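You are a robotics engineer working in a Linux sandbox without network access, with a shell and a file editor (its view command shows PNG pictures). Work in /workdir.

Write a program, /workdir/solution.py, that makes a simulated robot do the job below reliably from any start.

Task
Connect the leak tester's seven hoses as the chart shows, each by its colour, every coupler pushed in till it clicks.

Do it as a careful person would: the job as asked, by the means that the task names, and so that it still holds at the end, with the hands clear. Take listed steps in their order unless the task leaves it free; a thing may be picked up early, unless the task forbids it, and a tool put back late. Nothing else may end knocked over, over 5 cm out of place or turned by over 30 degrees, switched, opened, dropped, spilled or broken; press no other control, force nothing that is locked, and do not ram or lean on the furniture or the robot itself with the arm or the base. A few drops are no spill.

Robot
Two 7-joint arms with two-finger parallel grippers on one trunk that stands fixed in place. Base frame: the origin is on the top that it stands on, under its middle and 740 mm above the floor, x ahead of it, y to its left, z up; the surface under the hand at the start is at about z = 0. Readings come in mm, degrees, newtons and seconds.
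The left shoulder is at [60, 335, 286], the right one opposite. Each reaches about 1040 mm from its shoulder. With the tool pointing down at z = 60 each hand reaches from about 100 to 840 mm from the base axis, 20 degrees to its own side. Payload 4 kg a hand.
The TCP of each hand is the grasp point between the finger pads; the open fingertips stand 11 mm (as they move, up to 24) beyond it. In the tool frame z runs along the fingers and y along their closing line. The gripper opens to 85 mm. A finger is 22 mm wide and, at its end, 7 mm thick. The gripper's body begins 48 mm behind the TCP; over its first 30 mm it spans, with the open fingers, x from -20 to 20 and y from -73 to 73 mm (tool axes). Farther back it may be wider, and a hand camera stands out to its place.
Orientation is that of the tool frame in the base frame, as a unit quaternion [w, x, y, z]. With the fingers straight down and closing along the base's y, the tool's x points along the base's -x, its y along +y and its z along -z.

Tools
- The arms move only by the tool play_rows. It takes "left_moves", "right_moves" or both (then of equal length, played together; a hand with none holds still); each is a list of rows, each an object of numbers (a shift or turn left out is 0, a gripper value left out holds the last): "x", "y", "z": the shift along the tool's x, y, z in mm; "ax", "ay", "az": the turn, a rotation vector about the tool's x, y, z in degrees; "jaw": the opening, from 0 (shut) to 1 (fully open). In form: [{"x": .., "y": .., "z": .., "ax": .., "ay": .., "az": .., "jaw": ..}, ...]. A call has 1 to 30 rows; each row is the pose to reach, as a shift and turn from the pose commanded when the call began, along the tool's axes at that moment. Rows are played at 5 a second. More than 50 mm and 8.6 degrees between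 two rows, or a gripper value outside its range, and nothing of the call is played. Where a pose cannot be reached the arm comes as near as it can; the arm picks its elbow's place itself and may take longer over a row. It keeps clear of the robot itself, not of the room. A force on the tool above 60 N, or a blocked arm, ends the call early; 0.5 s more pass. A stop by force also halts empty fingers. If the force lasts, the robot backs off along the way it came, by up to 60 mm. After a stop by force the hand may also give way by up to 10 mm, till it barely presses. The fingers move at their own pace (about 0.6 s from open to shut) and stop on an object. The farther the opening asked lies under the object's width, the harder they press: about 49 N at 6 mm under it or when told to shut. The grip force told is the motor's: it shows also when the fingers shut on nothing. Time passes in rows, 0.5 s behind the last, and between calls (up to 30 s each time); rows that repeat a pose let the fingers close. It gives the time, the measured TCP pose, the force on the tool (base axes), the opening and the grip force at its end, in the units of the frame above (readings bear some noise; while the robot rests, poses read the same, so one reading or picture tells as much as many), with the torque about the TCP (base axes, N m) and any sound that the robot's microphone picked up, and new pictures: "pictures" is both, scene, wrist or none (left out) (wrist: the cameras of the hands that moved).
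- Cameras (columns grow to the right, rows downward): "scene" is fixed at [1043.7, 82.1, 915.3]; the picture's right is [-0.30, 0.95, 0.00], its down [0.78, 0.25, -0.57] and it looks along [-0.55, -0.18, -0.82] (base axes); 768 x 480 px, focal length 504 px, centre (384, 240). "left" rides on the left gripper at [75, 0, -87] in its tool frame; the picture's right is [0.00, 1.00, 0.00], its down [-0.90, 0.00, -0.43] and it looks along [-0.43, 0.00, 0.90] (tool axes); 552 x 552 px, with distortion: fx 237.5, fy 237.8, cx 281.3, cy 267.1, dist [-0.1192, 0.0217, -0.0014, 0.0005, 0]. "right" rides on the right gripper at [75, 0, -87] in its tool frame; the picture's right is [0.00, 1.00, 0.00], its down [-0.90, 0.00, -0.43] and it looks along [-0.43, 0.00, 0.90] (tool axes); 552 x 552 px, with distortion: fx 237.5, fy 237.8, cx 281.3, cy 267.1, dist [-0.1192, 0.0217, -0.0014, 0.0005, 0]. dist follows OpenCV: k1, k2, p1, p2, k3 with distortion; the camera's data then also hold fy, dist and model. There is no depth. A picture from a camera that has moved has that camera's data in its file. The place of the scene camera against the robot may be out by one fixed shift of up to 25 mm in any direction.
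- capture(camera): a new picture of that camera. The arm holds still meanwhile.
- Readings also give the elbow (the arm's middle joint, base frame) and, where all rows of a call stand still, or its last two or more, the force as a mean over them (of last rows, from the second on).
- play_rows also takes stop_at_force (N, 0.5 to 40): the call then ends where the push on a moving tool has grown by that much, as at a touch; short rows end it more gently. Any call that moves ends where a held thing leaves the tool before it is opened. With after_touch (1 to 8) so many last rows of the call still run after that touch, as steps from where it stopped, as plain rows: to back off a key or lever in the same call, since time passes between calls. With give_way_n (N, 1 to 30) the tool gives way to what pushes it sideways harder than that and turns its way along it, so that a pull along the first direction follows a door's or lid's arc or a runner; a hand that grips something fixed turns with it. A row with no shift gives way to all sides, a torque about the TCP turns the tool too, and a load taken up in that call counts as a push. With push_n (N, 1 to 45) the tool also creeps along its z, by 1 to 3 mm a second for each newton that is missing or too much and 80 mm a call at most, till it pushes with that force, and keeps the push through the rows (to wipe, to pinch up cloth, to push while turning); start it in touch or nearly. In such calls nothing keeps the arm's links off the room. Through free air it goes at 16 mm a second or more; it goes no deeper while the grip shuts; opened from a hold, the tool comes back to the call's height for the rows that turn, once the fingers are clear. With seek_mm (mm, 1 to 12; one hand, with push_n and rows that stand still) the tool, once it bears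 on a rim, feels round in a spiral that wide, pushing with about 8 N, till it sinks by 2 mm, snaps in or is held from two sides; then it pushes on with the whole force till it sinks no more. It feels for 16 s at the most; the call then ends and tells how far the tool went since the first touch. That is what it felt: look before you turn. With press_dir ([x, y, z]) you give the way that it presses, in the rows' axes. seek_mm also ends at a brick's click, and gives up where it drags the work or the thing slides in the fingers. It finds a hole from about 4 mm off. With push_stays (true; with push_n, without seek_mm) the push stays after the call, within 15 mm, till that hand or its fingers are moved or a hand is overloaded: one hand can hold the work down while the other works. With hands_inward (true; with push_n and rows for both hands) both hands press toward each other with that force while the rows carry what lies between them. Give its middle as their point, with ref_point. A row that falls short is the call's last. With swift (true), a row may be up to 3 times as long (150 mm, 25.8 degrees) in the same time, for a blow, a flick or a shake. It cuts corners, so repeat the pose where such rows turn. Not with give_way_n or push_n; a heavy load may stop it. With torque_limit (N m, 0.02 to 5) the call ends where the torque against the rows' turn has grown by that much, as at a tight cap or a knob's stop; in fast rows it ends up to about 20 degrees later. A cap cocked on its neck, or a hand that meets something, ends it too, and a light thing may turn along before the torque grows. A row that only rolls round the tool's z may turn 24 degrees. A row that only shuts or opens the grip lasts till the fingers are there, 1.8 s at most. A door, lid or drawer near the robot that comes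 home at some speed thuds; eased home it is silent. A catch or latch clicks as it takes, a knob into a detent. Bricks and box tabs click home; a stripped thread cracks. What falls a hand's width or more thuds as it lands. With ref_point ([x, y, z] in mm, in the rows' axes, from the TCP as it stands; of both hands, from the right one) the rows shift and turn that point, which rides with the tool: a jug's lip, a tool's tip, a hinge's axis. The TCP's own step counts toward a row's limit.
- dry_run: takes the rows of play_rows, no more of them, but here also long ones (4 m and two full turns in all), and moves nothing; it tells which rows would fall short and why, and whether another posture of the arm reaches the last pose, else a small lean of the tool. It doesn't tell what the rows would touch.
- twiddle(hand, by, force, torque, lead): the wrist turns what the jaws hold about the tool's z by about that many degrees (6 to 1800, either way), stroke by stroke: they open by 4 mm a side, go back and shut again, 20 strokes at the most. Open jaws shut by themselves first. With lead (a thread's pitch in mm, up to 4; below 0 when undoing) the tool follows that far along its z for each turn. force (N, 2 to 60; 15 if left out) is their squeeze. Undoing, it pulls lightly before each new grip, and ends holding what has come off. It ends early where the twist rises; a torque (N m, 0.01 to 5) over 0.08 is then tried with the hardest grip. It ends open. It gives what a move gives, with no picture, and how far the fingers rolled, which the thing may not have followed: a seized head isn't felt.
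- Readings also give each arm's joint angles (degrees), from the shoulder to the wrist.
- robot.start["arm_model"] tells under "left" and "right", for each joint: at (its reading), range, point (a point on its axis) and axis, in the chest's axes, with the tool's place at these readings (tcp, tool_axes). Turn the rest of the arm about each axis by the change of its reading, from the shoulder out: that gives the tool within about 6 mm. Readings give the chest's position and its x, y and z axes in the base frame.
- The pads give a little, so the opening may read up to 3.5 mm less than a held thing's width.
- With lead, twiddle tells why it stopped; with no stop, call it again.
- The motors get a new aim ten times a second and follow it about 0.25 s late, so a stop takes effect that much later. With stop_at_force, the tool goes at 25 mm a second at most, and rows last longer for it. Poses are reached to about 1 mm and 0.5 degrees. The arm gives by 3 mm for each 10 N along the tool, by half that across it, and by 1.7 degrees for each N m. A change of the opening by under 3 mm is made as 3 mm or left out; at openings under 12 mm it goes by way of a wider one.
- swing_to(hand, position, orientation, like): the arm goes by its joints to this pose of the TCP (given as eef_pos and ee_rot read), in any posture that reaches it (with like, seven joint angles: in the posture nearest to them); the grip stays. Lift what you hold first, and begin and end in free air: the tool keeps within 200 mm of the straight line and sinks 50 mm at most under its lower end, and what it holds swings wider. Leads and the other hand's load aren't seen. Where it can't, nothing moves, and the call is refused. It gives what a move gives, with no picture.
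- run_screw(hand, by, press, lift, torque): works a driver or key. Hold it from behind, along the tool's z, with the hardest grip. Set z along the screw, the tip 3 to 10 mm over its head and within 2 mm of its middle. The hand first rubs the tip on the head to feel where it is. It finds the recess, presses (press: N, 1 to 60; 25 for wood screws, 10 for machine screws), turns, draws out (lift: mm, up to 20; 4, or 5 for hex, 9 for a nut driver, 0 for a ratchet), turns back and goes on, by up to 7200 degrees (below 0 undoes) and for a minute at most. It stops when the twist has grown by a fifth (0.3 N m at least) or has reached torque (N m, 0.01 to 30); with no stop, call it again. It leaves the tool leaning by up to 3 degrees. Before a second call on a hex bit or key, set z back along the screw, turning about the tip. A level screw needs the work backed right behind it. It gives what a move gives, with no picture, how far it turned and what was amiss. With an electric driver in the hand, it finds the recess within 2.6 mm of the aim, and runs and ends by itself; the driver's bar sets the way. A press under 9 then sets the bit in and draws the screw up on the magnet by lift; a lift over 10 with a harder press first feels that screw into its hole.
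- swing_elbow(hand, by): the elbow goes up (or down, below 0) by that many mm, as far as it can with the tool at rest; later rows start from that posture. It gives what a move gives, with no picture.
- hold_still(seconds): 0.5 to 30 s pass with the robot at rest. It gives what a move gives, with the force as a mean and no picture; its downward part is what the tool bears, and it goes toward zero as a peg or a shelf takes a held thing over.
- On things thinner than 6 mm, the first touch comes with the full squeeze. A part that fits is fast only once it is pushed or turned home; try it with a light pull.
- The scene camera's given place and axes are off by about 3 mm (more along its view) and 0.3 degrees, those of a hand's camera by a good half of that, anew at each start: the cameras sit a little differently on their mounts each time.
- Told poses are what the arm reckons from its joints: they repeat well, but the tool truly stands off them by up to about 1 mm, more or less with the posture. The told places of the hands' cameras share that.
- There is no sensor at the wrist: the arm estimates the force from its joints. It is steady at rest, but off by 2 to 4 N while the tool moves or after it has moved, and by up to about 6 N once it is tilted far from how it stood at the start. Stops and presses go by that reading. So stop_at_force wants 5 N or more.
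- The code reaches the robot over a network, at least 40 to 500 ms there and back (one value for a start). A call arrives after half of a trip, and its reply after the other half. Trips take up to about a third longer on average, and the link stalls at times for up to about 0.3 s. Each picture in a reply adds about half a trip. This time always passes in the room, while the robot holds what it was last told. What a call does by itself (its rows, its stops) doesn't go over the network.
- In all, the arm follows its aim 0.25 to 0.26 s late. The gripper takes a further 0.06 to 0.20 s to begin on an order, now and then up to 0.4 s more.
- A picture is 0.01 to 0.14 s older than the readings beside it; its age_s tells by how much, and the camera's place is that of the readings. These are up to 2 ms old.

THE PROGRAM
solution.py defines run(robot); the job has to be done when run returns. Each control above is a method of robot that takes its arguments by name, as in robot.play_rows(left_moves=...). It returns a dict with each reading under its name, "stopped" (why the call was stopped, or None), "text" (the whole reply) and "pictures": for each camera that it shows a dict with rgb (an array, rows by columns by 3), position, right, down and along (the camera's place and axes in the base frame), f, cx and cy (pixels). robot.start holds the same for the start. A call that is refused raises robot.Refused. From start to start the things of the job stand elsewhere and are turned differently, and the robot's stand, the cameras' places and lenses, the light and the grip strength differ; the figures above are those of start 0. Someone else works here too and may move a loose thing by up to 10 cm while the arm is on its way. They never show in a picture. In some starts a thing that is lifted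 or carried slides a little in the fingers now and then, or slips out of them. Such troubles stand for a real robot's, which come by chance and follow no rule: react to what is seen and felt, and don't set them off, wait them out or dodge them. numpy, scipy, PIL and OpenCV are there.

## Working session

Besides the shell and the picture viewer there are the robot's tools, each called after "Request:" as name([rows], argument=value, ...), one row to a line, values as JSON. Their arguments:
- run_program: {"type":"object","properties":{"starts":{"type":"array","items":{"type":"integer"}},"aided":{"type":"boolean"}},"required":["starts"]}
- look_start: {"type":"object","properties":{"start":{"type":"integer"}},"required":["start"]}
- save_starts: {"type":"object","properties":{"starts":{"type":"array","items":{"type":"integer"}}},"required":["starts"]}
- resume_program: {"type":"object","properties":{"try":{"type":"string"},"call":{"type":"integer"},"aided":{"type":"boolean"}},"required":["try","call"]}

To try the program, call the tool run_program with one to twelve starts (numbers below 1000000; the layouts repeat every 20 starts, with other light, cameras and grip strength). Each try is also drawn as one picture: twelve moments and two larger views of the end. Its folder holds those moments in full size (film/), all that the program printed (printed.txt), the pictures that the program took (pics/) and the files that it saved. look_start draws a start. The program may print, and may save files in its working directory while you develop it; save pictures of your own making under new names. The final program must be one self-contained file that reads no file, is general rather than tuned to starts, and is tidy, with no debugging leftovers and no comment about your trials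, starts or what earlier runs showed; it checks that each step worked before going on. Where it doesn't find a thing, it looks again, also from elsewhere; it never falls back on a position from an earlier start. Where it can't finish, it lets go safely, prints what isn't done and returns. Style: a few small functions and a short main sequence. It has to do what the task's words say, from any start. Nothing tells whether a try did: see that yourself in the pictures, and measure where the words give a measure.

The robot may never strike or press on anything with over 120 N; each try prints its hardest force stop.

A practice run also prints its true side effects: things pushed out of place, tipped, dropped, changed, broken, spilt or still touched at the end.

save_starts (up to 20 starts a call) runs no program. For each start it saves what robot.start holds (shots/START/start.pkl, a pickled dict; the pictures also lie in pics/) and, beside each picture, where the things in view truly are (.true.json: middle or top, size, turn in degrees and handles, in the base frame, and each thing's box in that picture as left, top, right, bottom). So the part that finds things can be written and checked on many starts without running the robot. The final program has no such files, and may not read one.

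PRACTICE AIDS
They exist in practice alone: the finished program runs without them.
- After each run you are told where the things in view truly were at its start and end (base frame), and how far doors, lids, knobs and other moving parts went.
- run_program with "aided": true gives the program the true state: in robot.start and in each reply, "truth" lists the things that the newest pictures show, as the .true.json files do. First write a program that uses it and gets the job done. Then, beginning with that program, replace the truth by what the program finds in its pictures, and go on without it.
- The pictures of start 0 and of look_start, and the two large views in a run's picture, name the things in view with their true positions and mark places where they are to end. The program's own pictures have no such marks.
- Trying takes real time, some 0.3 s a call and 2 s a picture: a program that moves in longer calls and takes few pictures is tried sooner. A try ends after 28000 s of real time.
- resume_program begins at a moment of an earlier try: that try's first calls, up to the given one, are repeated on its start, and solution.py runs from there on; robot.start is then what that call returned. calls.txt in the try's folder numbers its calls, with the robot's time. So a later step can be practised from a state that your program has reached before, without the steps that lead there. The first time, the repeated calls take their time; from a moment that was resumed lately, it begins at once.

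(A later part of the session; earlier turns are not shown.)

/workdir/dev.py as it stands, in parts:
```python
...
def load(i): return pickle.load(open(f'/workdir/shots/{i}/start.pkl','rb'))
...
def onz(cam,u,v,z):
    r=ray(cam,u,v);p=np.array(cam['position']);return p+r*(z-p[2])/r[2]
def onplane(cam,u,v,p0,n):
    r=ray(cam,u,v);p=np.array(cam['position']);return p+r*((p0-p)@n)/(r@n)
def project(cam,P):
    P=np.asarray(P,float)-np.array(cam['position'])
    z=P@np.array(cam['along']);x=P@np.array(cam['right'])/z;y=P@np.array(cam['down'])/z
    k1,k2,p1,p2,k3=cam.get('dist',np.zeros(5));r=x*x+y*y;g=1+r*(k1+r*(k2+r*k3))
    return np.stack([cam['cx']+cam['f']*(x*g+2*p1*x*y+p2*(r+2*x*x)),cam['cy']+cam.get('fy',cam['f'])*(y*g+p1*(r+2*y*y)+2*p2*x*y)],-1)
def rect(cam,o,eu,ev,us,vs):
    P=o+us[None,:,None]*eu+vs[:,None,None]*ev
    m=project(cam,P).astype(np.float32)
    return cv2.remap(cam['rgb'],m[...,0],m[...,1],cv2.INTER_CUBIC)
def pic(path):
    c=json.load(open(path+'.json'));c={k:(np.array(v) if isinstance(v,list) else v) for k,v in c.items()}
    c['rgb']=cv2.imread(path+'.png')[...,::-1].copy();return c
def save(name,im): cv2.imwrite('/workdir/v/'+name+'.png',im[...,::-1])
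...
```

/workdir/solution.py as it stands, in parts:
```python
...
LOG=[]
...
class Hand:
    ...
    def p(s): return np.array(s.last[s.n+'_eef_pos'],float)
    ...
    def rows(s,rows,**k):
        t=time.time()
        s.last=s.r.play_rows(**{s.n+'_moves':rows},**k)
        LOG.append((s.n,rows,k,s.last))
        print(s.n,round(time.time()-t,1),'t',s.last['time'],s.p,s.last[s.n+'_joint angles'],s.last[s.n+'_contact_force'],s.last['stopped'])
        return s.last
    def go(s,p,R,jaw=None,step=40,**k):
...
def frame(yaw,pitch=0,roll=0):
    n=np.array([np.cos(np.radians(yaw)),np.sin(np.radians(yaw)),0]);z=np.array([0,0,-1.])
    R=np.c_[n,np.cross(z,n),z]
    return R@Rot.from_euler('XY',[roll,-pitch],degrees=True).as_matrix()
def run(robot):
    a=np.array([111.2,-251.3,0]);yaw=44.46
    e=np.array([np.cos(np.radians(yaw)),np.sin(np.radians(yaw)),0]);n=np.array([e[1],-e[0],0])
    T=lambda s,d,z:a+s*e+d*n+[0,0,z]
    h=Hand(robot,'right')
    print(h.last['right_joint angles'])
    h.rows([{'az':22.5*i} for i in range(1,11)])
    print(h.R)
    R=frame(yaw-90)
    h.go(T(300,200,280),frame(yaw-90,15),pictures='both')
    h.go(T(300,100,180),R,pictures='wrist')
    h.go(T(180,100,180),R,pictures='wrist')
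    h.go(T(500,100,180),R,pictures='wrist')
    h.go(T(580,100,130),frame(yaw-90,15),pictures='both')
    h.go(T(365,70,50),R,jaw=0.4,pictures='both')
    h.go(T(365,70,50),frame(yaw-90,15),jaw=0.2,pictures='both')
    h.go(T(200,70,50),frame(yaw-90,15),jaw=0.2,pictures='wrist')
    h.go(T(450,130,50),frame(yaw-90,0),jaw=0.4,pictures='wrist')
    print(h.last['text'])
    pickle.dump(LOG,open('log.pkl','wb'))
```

View /workdir/v/a.png

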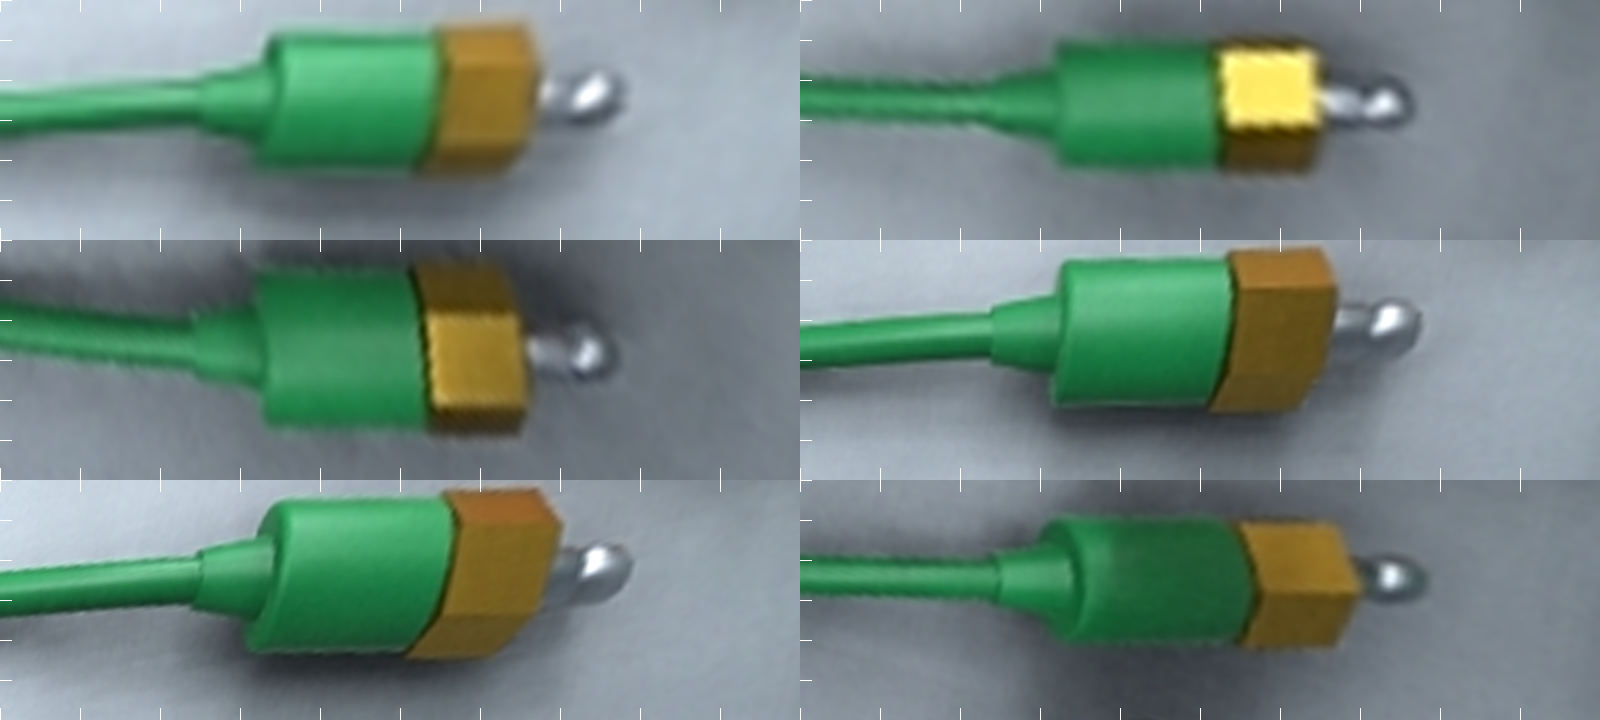

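```bash
cd /workdir; cat > t2.py <<'EOF'
from dev import *
from scipy.optimize import least_squares
D='runs/003_start10/pics/'
C=[pic(D+f'{i:03d}_right') for i in (2,3,4,5,7)]
for c in C: c['position']=c['position']+2*c['along']
a=np.array([170.5,-247.6,0]);b=np.array([674.3,256.6,0]);e=(b-a)/np.linalg.norm(b-a);n=np.array([e[1],-e[0],0]);Z=np.array([0,0,1.])
S=np.array([0,58,116,168,220,278,330,382,440,492,550,602,660,712])
c=load(10)['pictures']['scene']
def P(x,y): return (320+(x+.5)/3-.5,(y+.5)/3-.5)
uv=np.array([P(*q) for q in [(97,524),(143,553),(192,582),(239,612),(290,644),(347,679),(404,713),(464,751),(535,794),(604,838),(688,888),(770,938),(868,998),(964,1057)]])
o=least_squares(lambda x:(project(dict(c,position=c['position']+x),a+S[:,None]*e+50*Z)-uv).ravel(),np.zeros(3));print(o.x,abs(o.fun).max())
c=dict(c,position=c['position']+o.x)
L=lambda p:np.array([(p-a)@e,(p-a)@n,p[2]])
print('bottom',[L(onz(c,*P(*q),0)) for q in [(82,565),(990,1155),(1058,1095)]])
print('front',[L(onplane(c,*P(*q),a,n)) for q in [(1038,1016),(848,905),(80,455)]])
print('side',[L(onplane(c,*P(*q),a+738*e,e)) for q in [(1038,1016),(1115,952),(1058,1095)]])
print('disp',[L(onplane(c,*P(*q),a+728*e,e)) for q in [(1058,975),(1072,935),(1113,897)]])
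for d in (130,140,150,160,170,180,190):
  print(d,[L(q) for q in [onplane(c,*P(x,y),a-n*d,n) for x,y in [(319,39),(1270,275),(1078,782),(304,415)]]])
ims=[rect(c,a,e,Z,np.arange(-60,780,.5),np.arange(160,-10,-.5))]+[rect(C[0],a,e,Z,np.arange(-60,780,.5),np.arange(160,-10,-.5))]
ims+=[rect(k,a+100*Z,e,n,np.arange(-60,780,.5),np.arange(-130,20,.5)) for k in (c,C[0],C[1])]
for im in ims:
    for k in range(20,1680,100): im[:12,k]=255;im[-12:,k]=255
    for k in range(0,len(im),20): im[k,:12]=255
save('a',np.vstack(ims))
ims=[rect(k,a-160*n,e,Z,np.arange(-60,780,1),np.arange(450,0,-1)) for k in (c,C[0])]
save('b',np.hstack(ims))
EOF
python3 t2.py
```

```text
[  7.7 -17.3 -12.2] 1.1461435191099838
bottom [array([-33.1,  -9. ,   0. ]), array([738.4,  -1.5,   0. ]), array([740.1, -65.8,   0. ])]
front [array([735.5,   0. ,  93.4]), array([636.6,   0. ,  94.7]), array([-16.4,  -0. , 104.4])]
side [array([738. ,   9.1, 100.9]), array([738. , -67.7,  95.8]), array([738. , -74.6,  -7.8])]
disp [array([728. , -33. ,  94.1]), array([728. , -29.8, 121.1]), array([728. , -67.9, 123.7])]
130 [array([  89. , -130. ,  399.5]), array([ 676.7, -130. ,  398.7]), array([ 676.9, -130. ,  133.5]), array([  89.4, -130. ,  136.6])]
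140 [array([  78.4, -140. ,  396.6]), array([ 673.7, -140. ,  395.7]), array([ 673.8, -140. ,  127.2]), array([  78.9, -140. ,  130.3])]
150 [array([  67.9, -150. ,  393.6]), array([ 670.7, -150. ,  392.8]), array([ 670.8, -150. ,  120.8]), array([  68.3, -150. ,  124. ])]
160 [array([  57.3, -160. ,  390.6]), array([ 667.7, -160. ,  389.8]), array([ 667.8, -160. ,  114.4]), array([  57.7, -160. ,  117.6])]
170 [array([  46.7, -170. ,  387.7]), array([ 664.7, -170. ,  386.8]), array([ 664.8, -170. ,  108. ]), array([  47.1, -170. ,  111.3])]
180 [array([  36.1, -180. ,  384.7]), array([ 661.6, -180. ,  383.9]), array([ 661.8, -180. ,  101.6]), array([  36.6, -180. ,  104.9])]
190 [array([  25.6, -190. ,  381.8]), array([ 658.6, -190. ,  380.9]), array([ 658.8, -190. ,   95.2]), array([  26. , -190. ,   98.6])]
```

View /workdir/v/a.png

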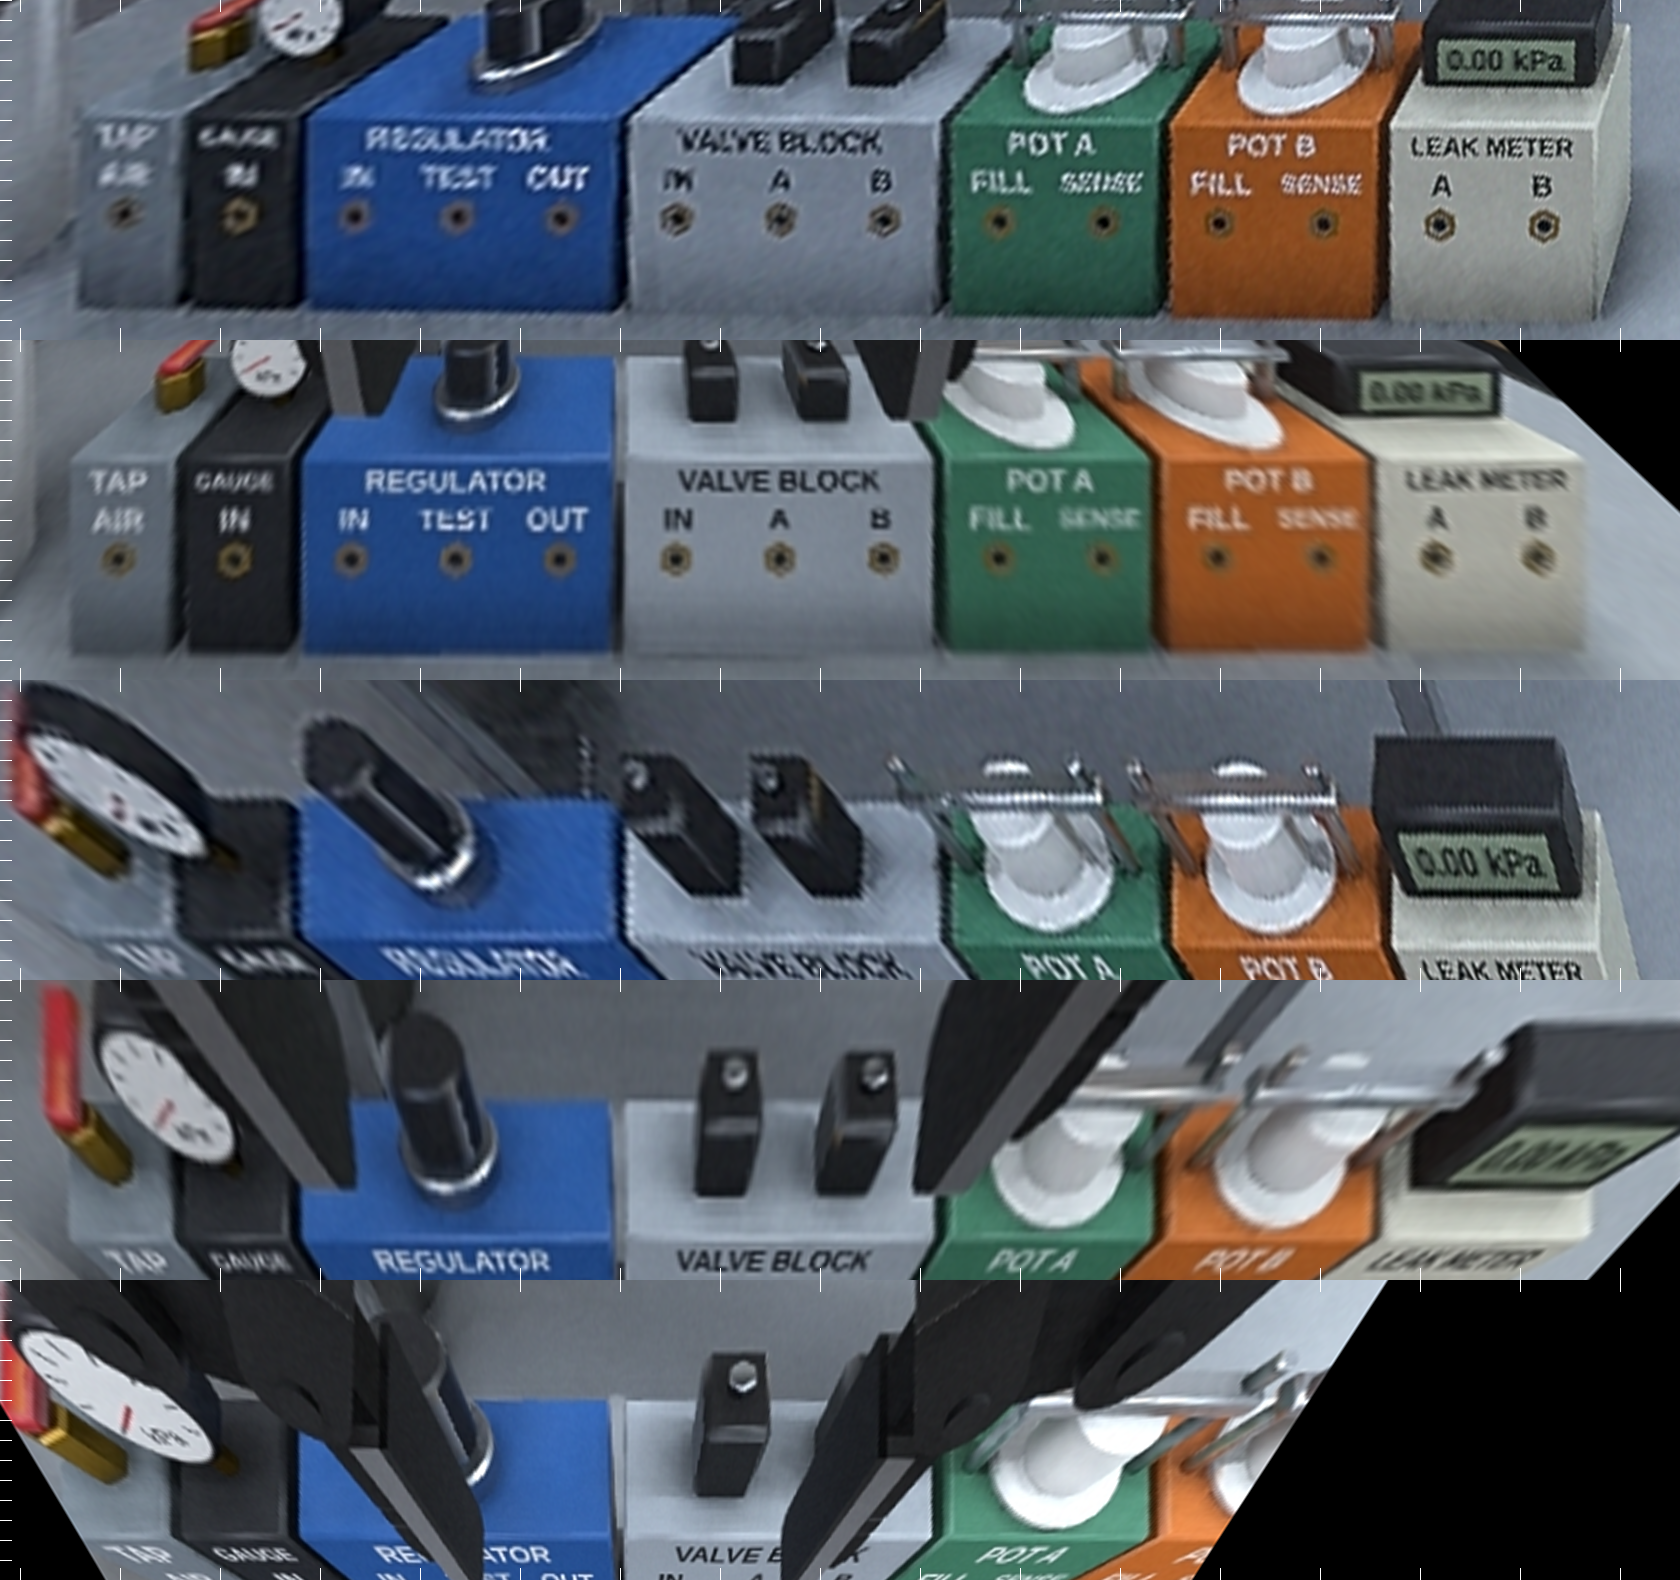

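View /workdir/v/b.png

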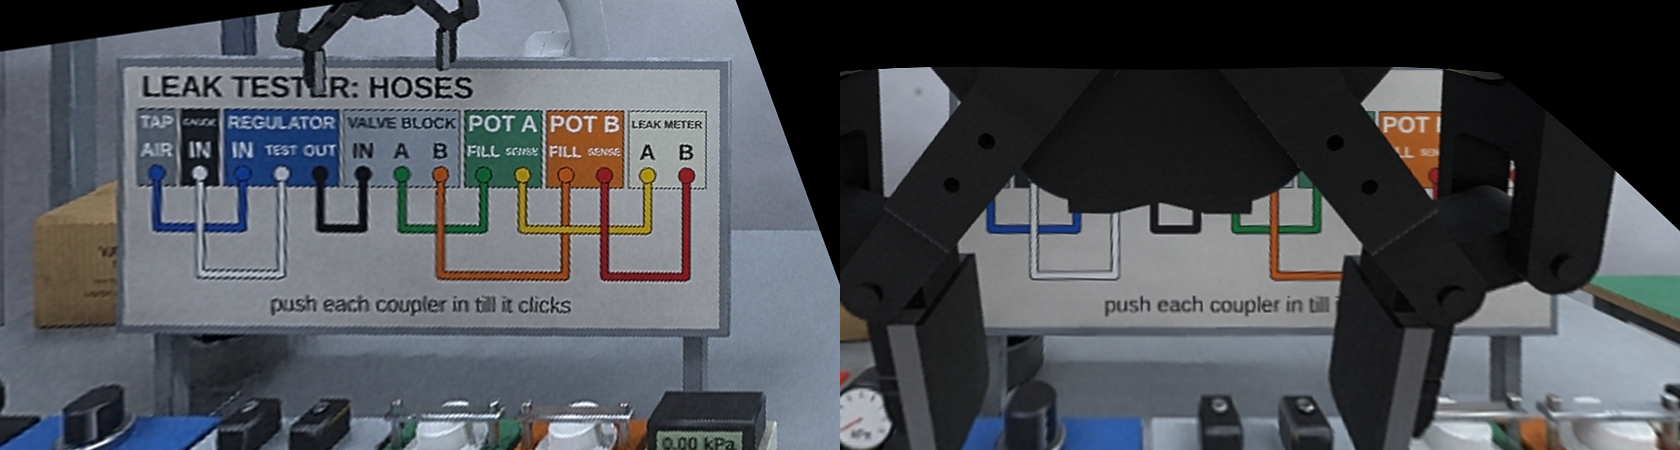

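```bash
cd /workdir; cat > t3.py <<'EOF'
from dev import *
from scipy.optimize import minimize
import time
def maps(cam):
    im=cv2.GaussianBlur(cam['rgb'].astype(np.float32),(0,0),1.0)
    s=im.sum(2)+40;r,g,b=np.moveaxis(im,2,0)
    m=np.stack([np.minimum(b-r,1.5*(b-g))/s/.2,np.minimum(g-r,4*(g-b))/s/.12,np.minimum(r-b,1.6*(r-g))/s/.25],-1)
    return np.clip(m*2-.6,0,1)
MOD=[(90,246),(414,518),(524,628)]
def model():
    P=[];W=[]
    for s in np.arange(40,700,18.):
        for d,z in [(0,20),(0,80),(-12,100),(-58,100),(25,0)]:
            w=np.array([1. if a<s<b and d<=0 else -.15 for a,b in MOD])
            P.append((s,d,z));W.append(w)
    return np.array(P),np.array(W)
P,W=model()
def score(cams,M,x):
    x=np.atleast_2d(x);c,s=np.cos(np.radians(x[:,2:3])),np.sin(np.radians(x[:,2:3]))
    u=P[:,0]-356
    Q=np.stack([x[:,0:1]+u*c+P[:,1]*s,x[:,1:2]+u*s-P[:,1]*c,P[:,2]+0*c],-1)
    t=0
    for cam,m in zip(cams,M):
        uv=project(cam,Q).astype(np.float32)
        rel=Q-cam['position'];ok=(rel@cam['along'])>.55*np.linalg.norm(rel,axis=-1)
        uv[~ok]=-9
        t=t+(cv2.remap(m,uv[...,0],uv[...,1],cv2.INTER_LINEAR)*W).sum((1,2))
    return t
out={}
ims=[]
for i in range(20):
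    t=time.time()
    pics=load(i)['pictures'];cams=[pics[k] for k in ('scene','left','right')];M=[maps(c) for c in cams]
    best=[]
    for yaw in range(0,180,6):
        G=np.array([(x,y,yaw) for x in range(250,700,25) for y in range(-300,300,25)],float)
        sc=score(cams,M,G);best.append((sc.max(),G[sc.argmax()]))
    x=max(best,key=lambda b:b[0])[1]
    r=[]
    for sel in ([0,1,2],[0],[1,2]):
        y=x.copy()
        for st in (8,4,2,1,.5):
            G=y+np.stack(np.meshgrid(*[np.arange(-4,5)]*3),-1).reshape(-1,3)*[st,st,st/5]
            sc=score([cams[k] for k in sel],[M[k] for k in sel],G);y=G[sc.argmax()]
        r.append((y,sc.max()))
    print(i,*[f'{y} {s:.0f}' for y,s in r],round(time.time()-t,1))
    out[i]=r[2][0]
    y=r[1][0];e=np.array([np.cos(np.radians(y[2])),np.sin(np.radians(y[2])),0]);n=np.array([e[1],-e[0],0]);a=np.r_[y[:2],0]-356*e;Z=np.array([0,0,1.])
    ims.append(np.vstack([rect(cams[0],a-162*n,e,Z,np.arange(-60,780,2),np.arange(430,100,-2)),rect(cams[0],a,e,Z,np.arange(-60,780,2),np.arange(110,0,-2))]))
pickle.dump(out,open('layouts.pkl','wb'))
save('a',np.vstack([np.hstack(ims[k:k+4]) for k in range(0,20,4)]))
EOF
python3 t3.py
```

```text
0 [419.5   0.   44.8] 159 [415.5  -7.5  44.7] 69 [419.    0.5  44.5] 97 1.3
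1 [421.    2.5  44.7] 136 [428.5  -6.5  44.9] 64 [424.    7.   44.9] 96 0.9
2 [413.5   8.   45.2] 145 [396.5  -1.   43.9] 68 [423.    7.   45.2] 106 0.9
3 [420.   -0.5 135.2] 179 [428.    1.  134.6] 67 [419.5  -1.  135. ] 118 0.9
4 [420.5   7.   45.3] 154 [403.5  -1.   45.9] 67 [421.    5.5  45.3] 99 0.9
5 [424.5   6.   45.2] 167 [430.    5.5  44.3] 65 [422.5   5.   45.2] 111 0.9
6 [422.   18.   44.9] 149 [425.5  23.   44.8] 71 [424.5   7.5  44.9] 101 1.1
7 [419.    3.   45.1] 163 [427.   15.   46.2] 70 [419.    2.5  45.2] 106 0.9
8 [422.    2.   45.2] 171 [430.   -6.   44.8] 70 [423.    6.   45.1] 105 0.9
9 [423.    8.   45.4] 176 [431.5   1.5  45.9] 71 [423.    8.   45.4] 108 0.9
10 [415.5  19.   45.1] 149 [403.   26.5  45.5] 70 [418.    4.5  45. ] 105 1.0
11 [496.  -96.5  89.9] 156 [500.5 -94.5  89.1] 71 [495.5 -98.   89.9] 91 1.0
12 [418.    2.5  45.1] 156 [427.   -0.5  44.6] 70 [421.5   7.   45.2] 91 1.2
13 [411.5  12.5  45.1] 164 [394.5   5.5  45.6] 66 [417.5   7.   44.8] 103 1.2
14 [419.5  -7.  135.1] 175 [422.  -23.5 133.5] 71 [419.   -4.  134.8] 119 0.9
15 [417.    8.   44.6] 167 [414.    6.   44.7] 69 [419.5   9.   44.5] 103 1.0
16 [424.5   7.5  45.1] 167 [430.5  17.   45.5] 65 [422.5   4.5  45. ] 111 0.9
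17 [423.    1.5  45.1] 162 [425.   -2.   45.9] 60 [423.5   3.5  45.3] 105 1.0
18 [418.   7.  44.] 152 [399.5   2.   45.5] 66 [422.    4.5  45.4] 108 0.9
19 [417.5   8.   44.6] 170 [400.   10.5  45.1] 68 [422.    4.   45.4] 118 1.0
```

View /workdir/v/a.png

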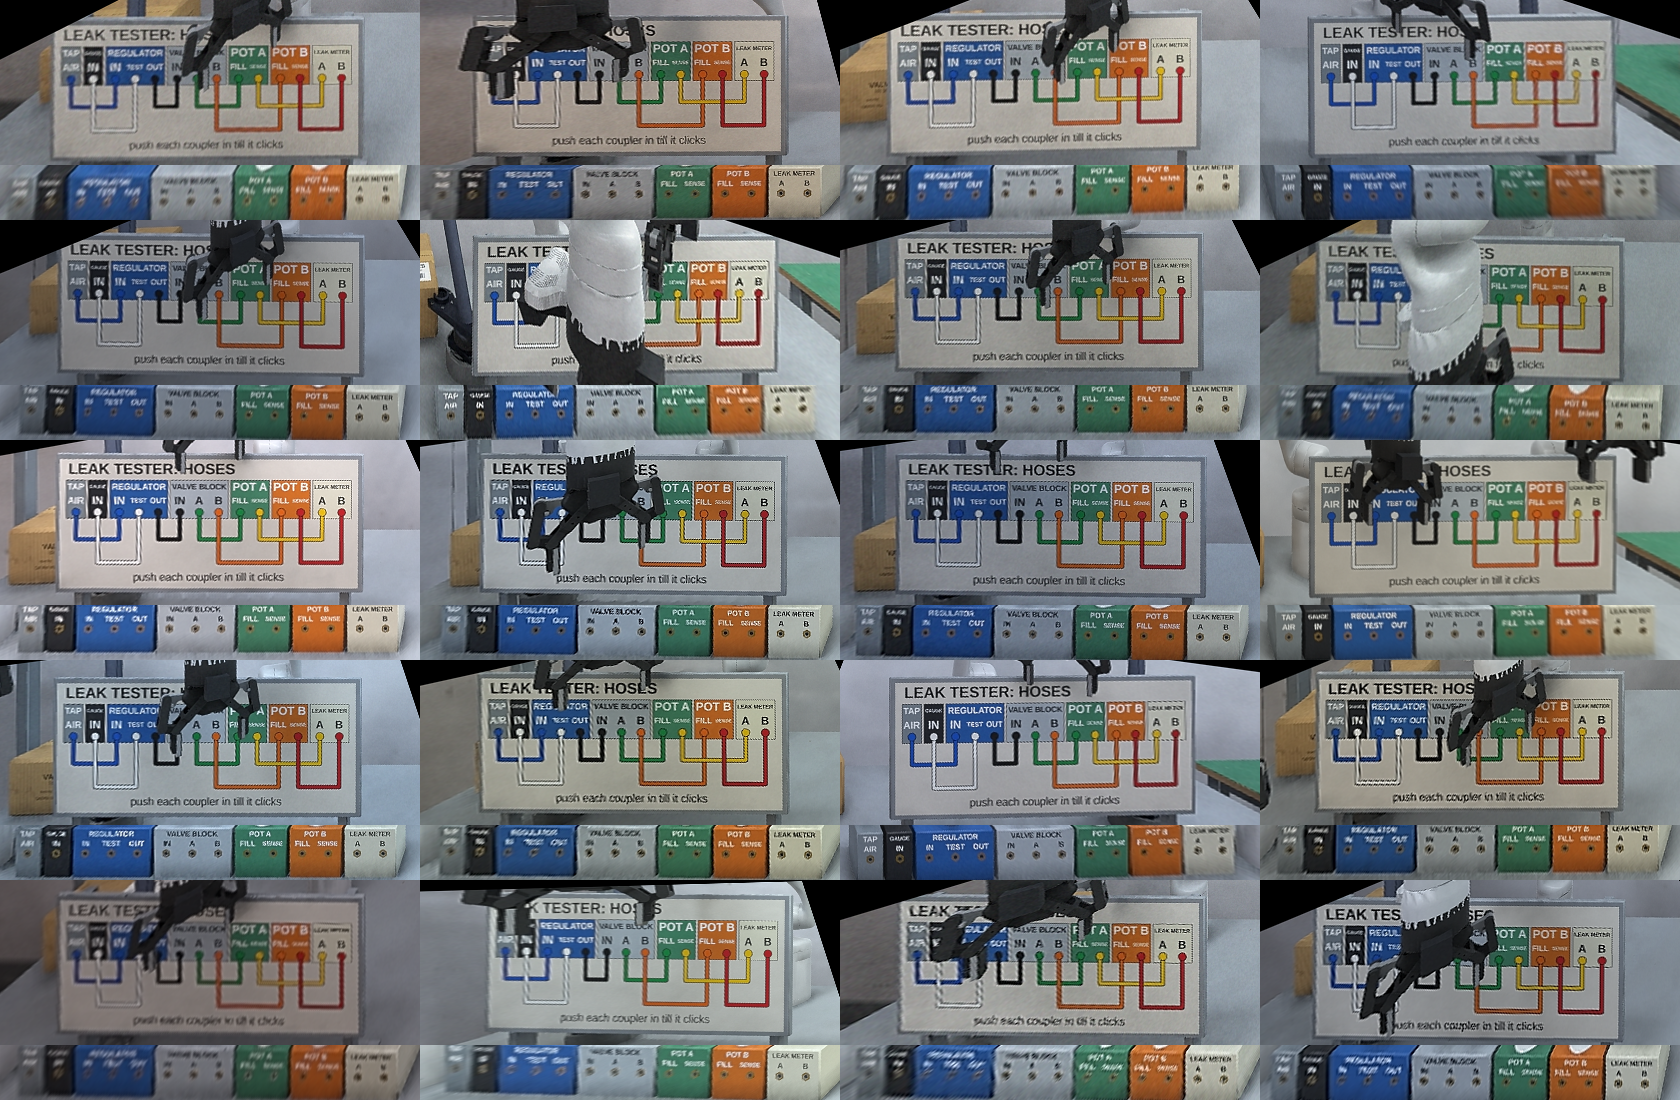

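```bash
cd /workdir; python3 - <<'EOF'
s=open('solution.py').read()
head=s[:s.index('def run(robot)')]
head=head.replace("s.last['stopped'])","s.last[s.n+'_wrist_torque'],s.last[s.n+'_opening'],s.last[s.n+'_finger_force'],s.last['stopped'],[l for l in s.last['text'].split('\\n') if not l.startswith(('left','right_','time','chest','right j'))])")
open('head.py','w').write(head)
open('solution.py','w').write(head+'''
def run(robot):
    a=np.array([170.5,-247.6,0]);yaw=45.02
    e=np.array([np.cos(np.radians(yaw)),np.sin(np.radians(yaw)),0]);n=np.array([e[1],-e[0],0]);Z=np.array([0,0,1.])
    T=lambda s,d,z:a+s*e+d*n+[0,0,z]
    h=Hand(robot,'right')
    R=frame(yaw-90)
    for jaw in (0.19,0.35):
        h.go(T(330,200,40),R,jaw=jaw)
        h.rows([{},{},{}])
        h.rows([{'z':1.*i} for i in range(1,25)],stop_at_force=6)
        h.rows([{},{},{}])
        h.go(h.p+20*Z,R)
    u=np.array([np.cos(np.radians(121)),np.sin(np.radians(121)),0])
    g=np.array([473,-52,8.])-11*u
    pitch=10
    Rg=frame(121+180,pitch)
    off=Rg[:,2]*17
    h.go(g-off+50*Z,Rg,jaw=.36,pictures='wrist')
    h.go(g-off+1*Z,Rg,step=15,pictures='wrist')
    h.rows([{'jaw':0}],pictures='wrist')
    h.go(g-off+42*Z,Rg,step=15,pictures='both')
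    Ri=frame(yaw-90,pitch);off=Ri[:,2]*17
    h.go(T(330,25+12+10,50)-off,Ri,step=15)
    h.rows([{},{},{}],pictures='both')
    d=Ri.T@-n
    for k in range(14):
        h.rows([dict(x=2*d[0],y=2*d[1],z=2*d[2])]*3,pictures='wrist' if k%2 else 'none')
    print(h.last['text'])
    pickle.dump(LOG,open('log.pkl','wb'))
''')
EOF
```

```text
(no output)
```

Request:
resume_program(try="003_start10", call=10, aided=true)

```text
start 10: the program ran to its end; ended at 65 s after 30 calls; force stops 0; side effects: lt green hose a is still touched; picture: runs/004_start10/film.png
truly, at the start (base frame, mm): blue hose middle [304.0, -381.0, 3.0]; blue coupler middle [203.0, -360.0, 8.0], turned 64.0 degrees; blue coupler middle [226.0, -314.0, 8.0], turned 64.0 degrees; white hose middle [375.0, -253.0, 4.0]; white coupler middle [272.0, -248.0, 8.0], turned 73.0 degrees; white coupler middle [287.0, -199.0, 8.0], turned 72.0 degrees; black hose middle [427.0, -207.0, 10.0]; black coupler middle [389.0, -116.0, 8.0], turned -150.0 degrees; black coupler middle [433.0, -114.0, 9.0], turned 168.0 degrees; green hose middle [547.0, -124.0, 4.0]; green coupler middle [473.0, -52.0, 8.0], turned 31.0 degrees; green coupler middle [518.0, -25.0, 8.0], turned 31.0 degrees; orange hose middle [627.0, -9.0, 3.0]; orange coupler middle [533.0, 29.0, 8.0], turned 55.0 degrees; orange coupler middle [562.0, 72.0, 8.0], turned 55.0 degrees; yellow hose middle [742.0, -22.0, 4.0]
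truly, at the end (base frame, mm): blue hose middle [304.0, -381.0, 3.0]; blue coupler middle [203.0, -360.0, 8.0], turned 64.0 degrees; blue coupler middle [226.0, -314.0, 8.0], turned 64.0 degrees; white hose middle [375.0, -253.0, 4.0]; white coupler middle [272.0, -248.0, 8.0], turned 73.0 degrees; white coupler middle [287.0, -199.0, 8.0], turned 72.0 degrees; black hose middle [427.0, -207.0, 10.0]; black coupler middle [389.0, -116.0, 8.0], turned -150.0 degrees; black coupler middle [433.0, -114.0, 9.0], turned 168.0 degrees; green hose middle [504.0, -101.0, 19.0]; green coupler middle [417.0, -29.0, 50.0], turned 45.0 degrees; green coupler middle [521.0, 4.0, 8.0], turned 11.0 degrees; orange hose middle [627.0, -9.0, 3.0]; orange coupler middle [533.0, 29.0, 8.0], turned 55.0 degrees; orange coupler middle [562.0, 72.0, 8.0], turned 55.0 degrees; yellow hose middle [742.0, -22.0, 4.0]
 None []
right 3.5 t 51.8 [435.  -44.8  67. ] [43.4, 41.2, 19.5, 98.5, -29.9, 49.2, -51.8] [1.4, -0.7, 1.0] [0.03, 0.08, -0.1] 15.7 55.0 None []
right 4.6 t 52.9 [432.9 -43.8  66.1] [43.6, 41.1, 19.5, 98.8, -30.0, 48.9, -51.9] [1.5, -0.7, 1.4] [0.06, 0.17, 0.03] 15.7 54.5 None []
right 3.2 t 54.1 [431.8 -42.4  66.5] [43.8, 41.1, 19.5, 98.8, -29.9, 48.9, -52.1] [1.3, -2.3, 1.7] [0.05, -0.11, -0.05] 15.7 54.7 None []
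right 4.5 t 55.3 [431.3 -42.3  66.8] [44.0, 41.0, 19.6, 98.8, -29.8, 48.9, -52.3] [1.7, -5.1, 2.0] [0.06, -0.05, -0.08] 15.7 54.7 None []
right 3.3 t 56.6 [429.8 -42.5  67.1] [44.1, 40.9, 19.6, 99.0, -29.7, 48.9, -52.4] [2.1, -7.1, 2.2] [0.03, 0.2, 0.12] 15.7 54.8 None []
right 4.3 t 57.7 [429.4 -42.2  67.2] [44.4, 40.9, 19.7, 99.1, -29.6, 48.8, -52.7] [3.7, -9.1, 2.1] [0.04, 0.12, 0.07] 15.7 54.8 None []
right 3.3 t 59.0 [429.1 -41.6  67.3] [44.6, 40.8, 19.8, 99.2, -29.5, 48.6, -52.9] [5.2, -10.6, 1.7] [0.03, 0.08, 0.06] 15.7 54.6 None []
right 4.8 t 60.1 [428.4 -41.3  67.4] [44.8, 40.7, 19.8, 99.3, -29.5, 48.5, -53.1] [6.6, -11.2, 1.6] [-0.01, 0.11, 0.07] 15.7 55.1 None []
right 2.8 t 61.4 [428.4 -41.3  67.5] [45.0, 40.7, 19.9, 99.3, -29.4, 48.5, -53.3] [7.4, -13.6, 1.9] [-0.03, 0.1, 0.12] 15.7 54.4 None []
right 4.5 t 62.5 [426.9 -39.8  67.6] [45.3, 40.7, 20.0, 99.4, -29.4, 48.3, -53.6] [8.8, -14.3, 1.6] [-0.13, 0.14, 0.15] 15.7 55.0 None []
right 2.6 t 63.8 [426.7 -39.8  67.7] [45.5, 40.6, 20.1, 99.5, -29.3, 48.2, -53.9] [10.5, -16.3, 1.5] [-0.13, 0.09, 0.13] 15.7 54.8 None []
right 3.7 t 64.9 [426.7 -39.8  67.7] [45.5, 40.6, 20.1, 99.6, -29.3, 48.1, -53.9] [11.6, -17.8, 3.0] [-0.15, 0.11, 0.17] 15.7 54.2 None []
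time: 64.9
left_eef_pos: [368.0, 78.8, 403.3]
left_ee_rot: [0.0, 0.0, 1.0, 0.0]
left_contact_force: [-0.3, 0.2, -0.1]
left_mean force: [-0.21, 0.17, -0.06]
left_wrist_torque: [0.04, -0.06, 0.03]
left_opening: 85.1
left_finger_force: 0.0
left_joint angles: [42.9, 11.3, 5.1, 76.1, -1.0, 92.6, 142.0]
left_elbow: [124.1, 276.8, 697.9]
right_eef_pos: [426.7, -39.8, 67.7]
right_ee_rot: [-0.028, 0.921, -0.383, -0.072]
right_contact_force: [11.6, -17.8, 3.0]
right_mean force: [11.6, -17.82, 3.12]
right_wrist_torque: [-0.15, 0.11, 0.17]
right_opening: 15.7
right_finger_force: 54.2
right_joint angles: [45.5, 40.6, 20.1, 99.6, -29.3, 48.1, -53.9]
right_elbow: [257.1, -137.8, 604.1]
right joints allow a turn about the tool's z of: [150.0, -310.0]
chest position: [0.2, -0.1, 285.9]
chest axes: [[1.0, 0.0, 0.0], [0.0, 1.0, 0.0], [0.0, 0.0, 1.0]]
```

```bash
cd /workdir; head -18 runs/004_start10/printed.txt; cat > mont.py <<'EOF'
import cv2,numpy as np,glob,sys
def mont(files,cols,out='v/a.png',scale=1.0,crop=None):
    ims=[]
    for f in files:
        im=cv2.imread(f)
        if crop: im=im[crop[1]:crop[3],crop[0]:crop[2]]
        im=cv2.resize(im,None,fx=scale,fy=scale,interpolation=cv2.INTER_AREA if scale<1 else cv2.INTER_CUBIC)
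        cv2.putText(im,f.split('/')[-1][:-4],(3,14),0,.5,(255,0,255),1);ims.append(im)
    H=max(i.shape[0] for i in ims);W=max(i.shape[1] for i in ims)
    ims=[cv2.copyMakeBorder(i,0,H-i.shape[0],0,W-i.shape[1],0) for i in ims]
    while len(ims)%cols: ims.append(ims[0]*0)
    cv2.imwrite(out,np.vstack([np.hstack(ims[i:i+cols]) for i in range(0,len(ims),cols)]))
if __name__=='__main__':
    mont(sys.argv[3:],int(sys.argv[1]),scale=float(sys.argv[2]))
EOF
ls runs/004_start10/pics/*right.png; python3 -c "
from mont import *
f=sorted(glob.glob('runs/004_start10/pics/*right.png'))[-12:]
mont(f,4,crop=(130,130,430,470),scale=1.3)"
```

```text
right 2.4 t 24.4 [ 544.5 -155.3   40.4] [35.1, 47.4, 25.4, 92.2, -25.8, 46.3, -43.4] [0.3, -1.0, 0.0] [0.11, 0.09, -0.18] 16.4 0.1 None []
right 1.7 t 25.6 [ 544.7 -155.2   40.3] [35.1, 47.4, 25.4, 92.2, -25.8, 46.2, -43.5] [0.6, -0.9, 0.0] [0.08, 0.08, -0.11] 16.4 0.1 None []
right 9.3 t 29.4 [ 545.4 -155.1   29.3] [34.7, 48.5, 24.9, 92.3, -26.2, 45.0, -43.1] [0.3, -1.4, 2.0] [0.07, 0.09, -0.06] 16.4 0.2 stopped in row 16 (right hand): the force on the tool changed by as much as was asked; the commanded pose now lies on the row's line, as far along as the tool got ["stopped in row 16 (right hand): the force on the tool changed by as much as was asked; the commanded pose now lies on the row's line, as far along as the tool got"]
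right 3.8 t 30.5 [ 545.4 -155.1   29.3] [34.7, 48.5, 24.9, 92.3, -26.3, 45.0, -43.1] [0.3, -1.5, 1.6] [0.07, 0.09, -0.05] 16.4 0.0 None []
right 2.6 t 31.3 [ 544.2 -155.1   48.7] [35.3, 46.6, 25.8, 92.0, -25.4, 47.3, -44.3] [1.3, -1.0, 1.0] [0.07, 0.19, -0.13] 16.4 0.0 None []
right 2.0 t 32.6 [ 545.9 -155.3   39.9] [34.5, 47.4, 25.0, 92.1, -26.0, 46.3, -43.5] [1.7, -0.8, 0.9] [0.04, 0.26, -0.1] 30.4 0.2 None []
right 1.8 t 33.8 [ 545.9 -155.3   39.9] [34.5, 47.4, 25.0, 92.1, -26.0, 46.3, -43.5] [1.8, -0.9, 0.8] [0.06, 0.29, -0.1] 30.4 0.0 None []
right 10.9 t 38.6 [ 546.3 -155.1   23.8] [34.0, 49.0, 24.2, 92.2, -26.7, 44.4, -43.0] [0.7, -0.6, 2.0] [-0.01, 0.18, 0.0] 30.4 0.2 stopped in row 21 (right hand): the force on the tool changed by as much as was asked; the commanded pose now lies on the row's line, as far along as the tool got ["stopped in row 21 (right hand): the force on the tool changed by as much as was asked; the commanded pose now lies on the row's line, as far along as the tool got"]
right 2.3 t 39.7 [ 546.3 -155.1   23.8] [34.0, 49.0, 24.2, 92.3, -26.8, 44.4, -42.9] [0.7, -0.5, 1.7] [-0.02, 0.18, -0.02] 30.4 0.2 None []
right 2.0 t 40.5 [ 545.8 -155.2   43.8] [35.1, 47.1, 25.5, 91.8, -25.4, 46.8, -44.3] [1.7, 0.7, 0.2] [-0.13, 0.3, -0.1] 30.4 0.1 None []
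right 3.0 t 41.7 [479.8 -63.7  74.9] [40.8, 42.6, 23.7, 94.6, -33.3, 52.1, -59.3] [1.1, -0.4, 0.6] [0.02, 0.07, -0.1] 30.4 0.0 None []
right 3.4 t 43.1 [480.9 -64.6  25.5] [38.7, 47.4, 20.9, 95.9, -36.4, 46.1, -55.7] [0.7, 0.4, 1.4] [-0.24, 0.13, 0.06] 30.4 0.1 None []
right 4.0 t 44.4 [481.2 -64.7  26. ] [38.7, 47.4, 20.9, 95.9, -36.5, 46.1, -55.7] [0.8, -0.2, 2.7] [-0.12, 0.06, -0.06] 15.7 55.1 None []
right 6.2 t 45.6 [480.  -63.8  66.7] [40.2, 43.3, 22.9, 94.9, -33.7, 50.9, -58.7] [1.0, 0.5, -0.1] [-0.26, 0.15, -0.06] 15.7 54.9 None []
right 5.4 t 46.9 [438.7 -49.4  66.5] [42.7, 41.3, 19.6, 98.4, -29.8, 49.2, -51.1] [2.0, 0.4, 0.6] [-0.17, 0.2, -0.13] 15.7 54.9 None []
right 5.5 t 48.0 [439.1 -49.5  66.3] [42.6, 41.4, 19.6, 98.3, -29.9, 49.3, -51.1] [1.9, 0.5, 0.4] [-0.2, 0.18, -0.11] 15.7 54.9 None []
right 3.6 t 49.4 [438.  -47.8  66.1] [42.9, 41.4, 19.5, 98.4, -29.9, 49.2, -51.3] [1.7, -0.2, 0.6] [-0.12, 0.16, -0.08] 15.7 55.1 None []
right 4.8 t 50.5 [436.3 -46.8  66.1] [43.1, 41.3, 19.5, 98.5, -29.9, 49.1, -51.5] [2.3, -0.4, 0.8] [-0.07, 0.24, -0.07] 15.7 54.6 None []
runs/004_start10/pics/014_right.png
runs/004_start10/pics/028_right.png
runs/004_start10/pics/029_right.png
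runs/004_start10/pics/030_right.png
runs/004_start10/pics/032_right.png
runs/004_start10/pics/034_right.png
runs/004_start10/pics/036_right.png
runs/004_start10/pics/038_right.png
runs/004_start10/pics/041_right.png
runs/004_start10/pics/043_right.png
runs/004_start10/pics/045_right.png
runs/004_start10/pics/048_right.png
runs/004_start10/pics/050_right.png
```

View /workdir/v/a.png

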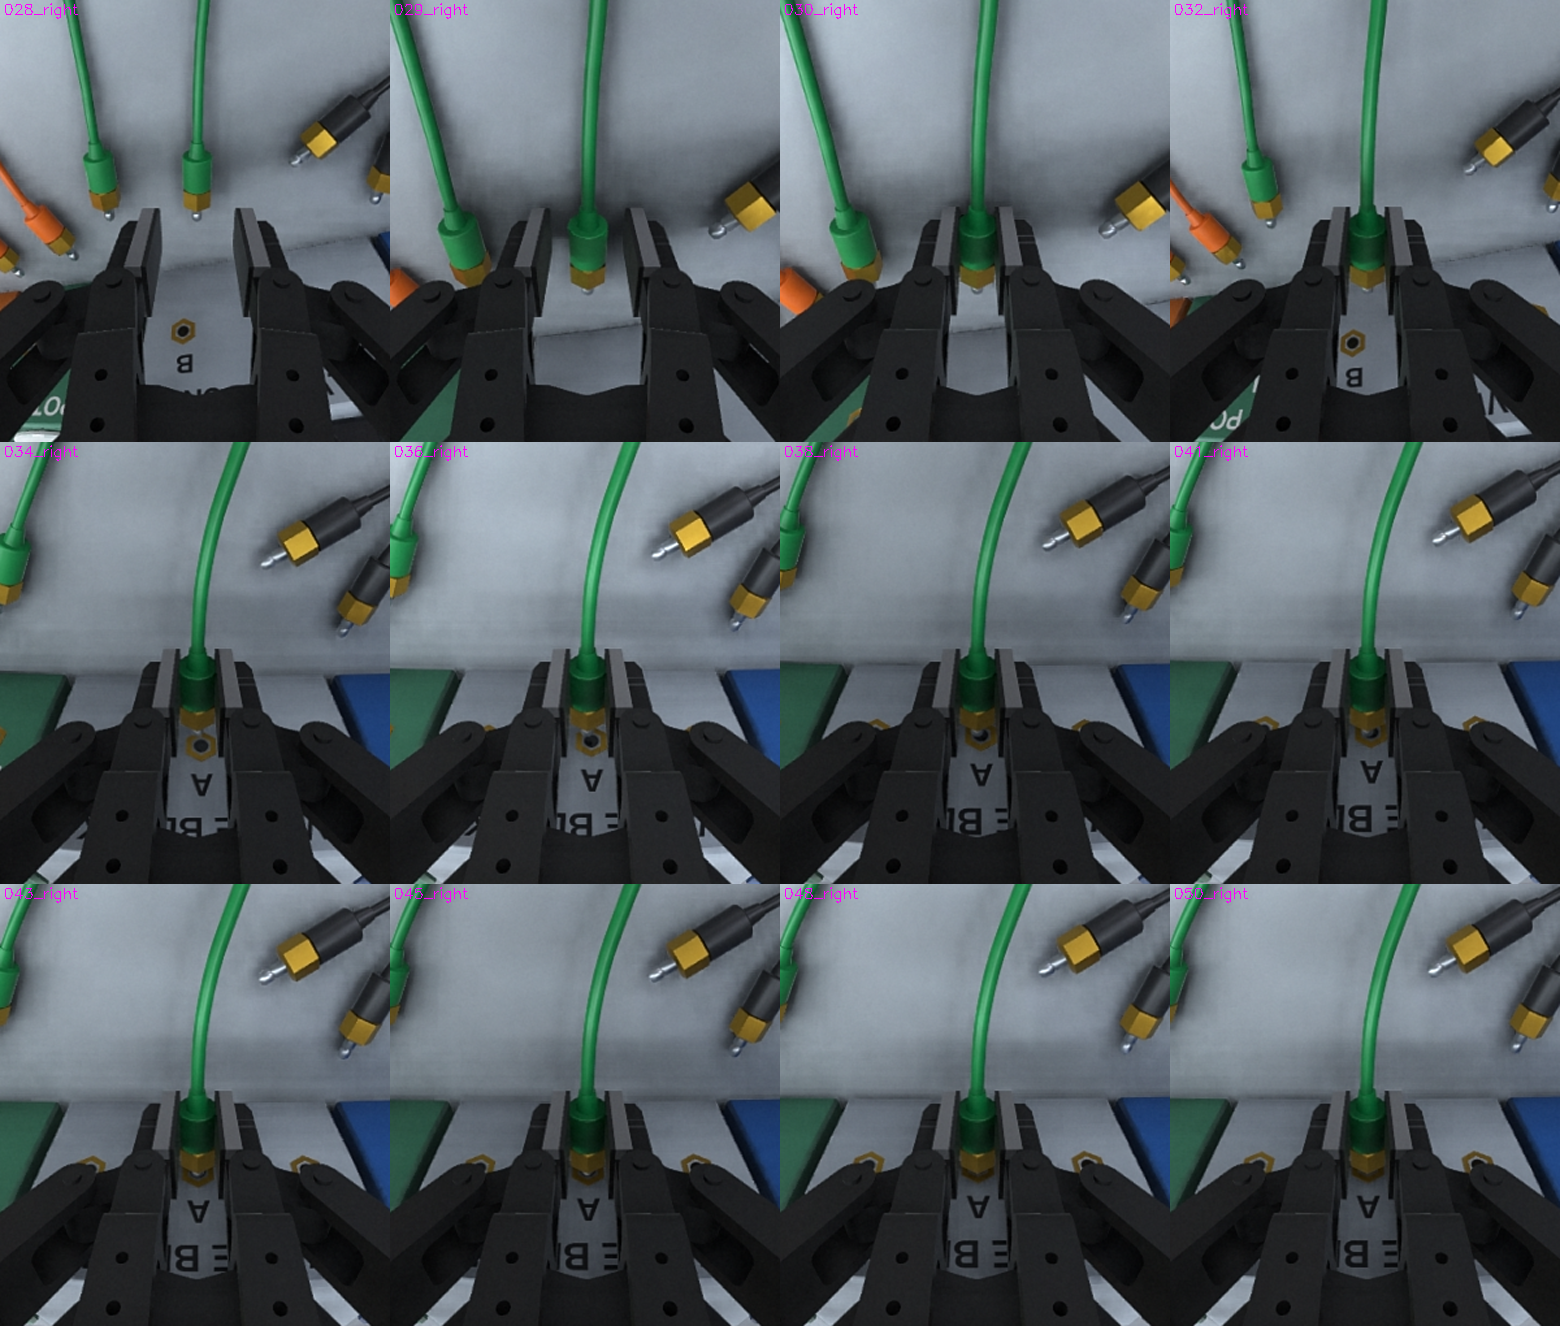

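```bash
cd /workdir; cat head.py > solution.py; cat >> solution.py <<'EOF'
def run(robot):
    a=np.array([170.5,-247.6,0]);yaw=45.02
    e=np.array([np.cos(np.radians(yaw)),np.sin(np.radians(yaw)),0]);n=np.array([e[1],-e[0],0]);Z=np.array([0,0,1.])
    T=lambda s,d,z:a+s*e+d*n+[0,0,z]
    h=Hand(robot,'right')
    d=h.R.T@-n
    def st(k,**kw):
        h.rows([dict(x=k*d[0],y=k*d[1],z=k*d[2])]*3,**kw)
        print('   d',((h.p-a)@n).round(1),'s',((h.p-a)@e).round(1),'F',(np.array(h.last['right_contact_force'])@n).round(1))
    for k in range(9):
        st(2,pictures='wrist' if k%2 else 'none')
        if np.array(h.last['right_contact_force'])@n>48:break
    print(h.last['text'],list(h.last))
    for k in range(9):
        st(-4)
        if np.array(h.last['right_contact_force'])@n<-6:break
    st(4,pictures='wrist')
    h.rows([{'jaw':.36}],pictures='wrist')
    h.go(h.p+40*Z+30*n,h.R,pictures='both')
    h.go(T(400,130,130),frame(yaw-90,15),jaw=1,pictures='both')
    pickle.dump(LOG,open('log.pkl','wb'))
EOF
tail -1 runs/004_start10/calls.txt
```

```text
40 64.9 s play_rows
```

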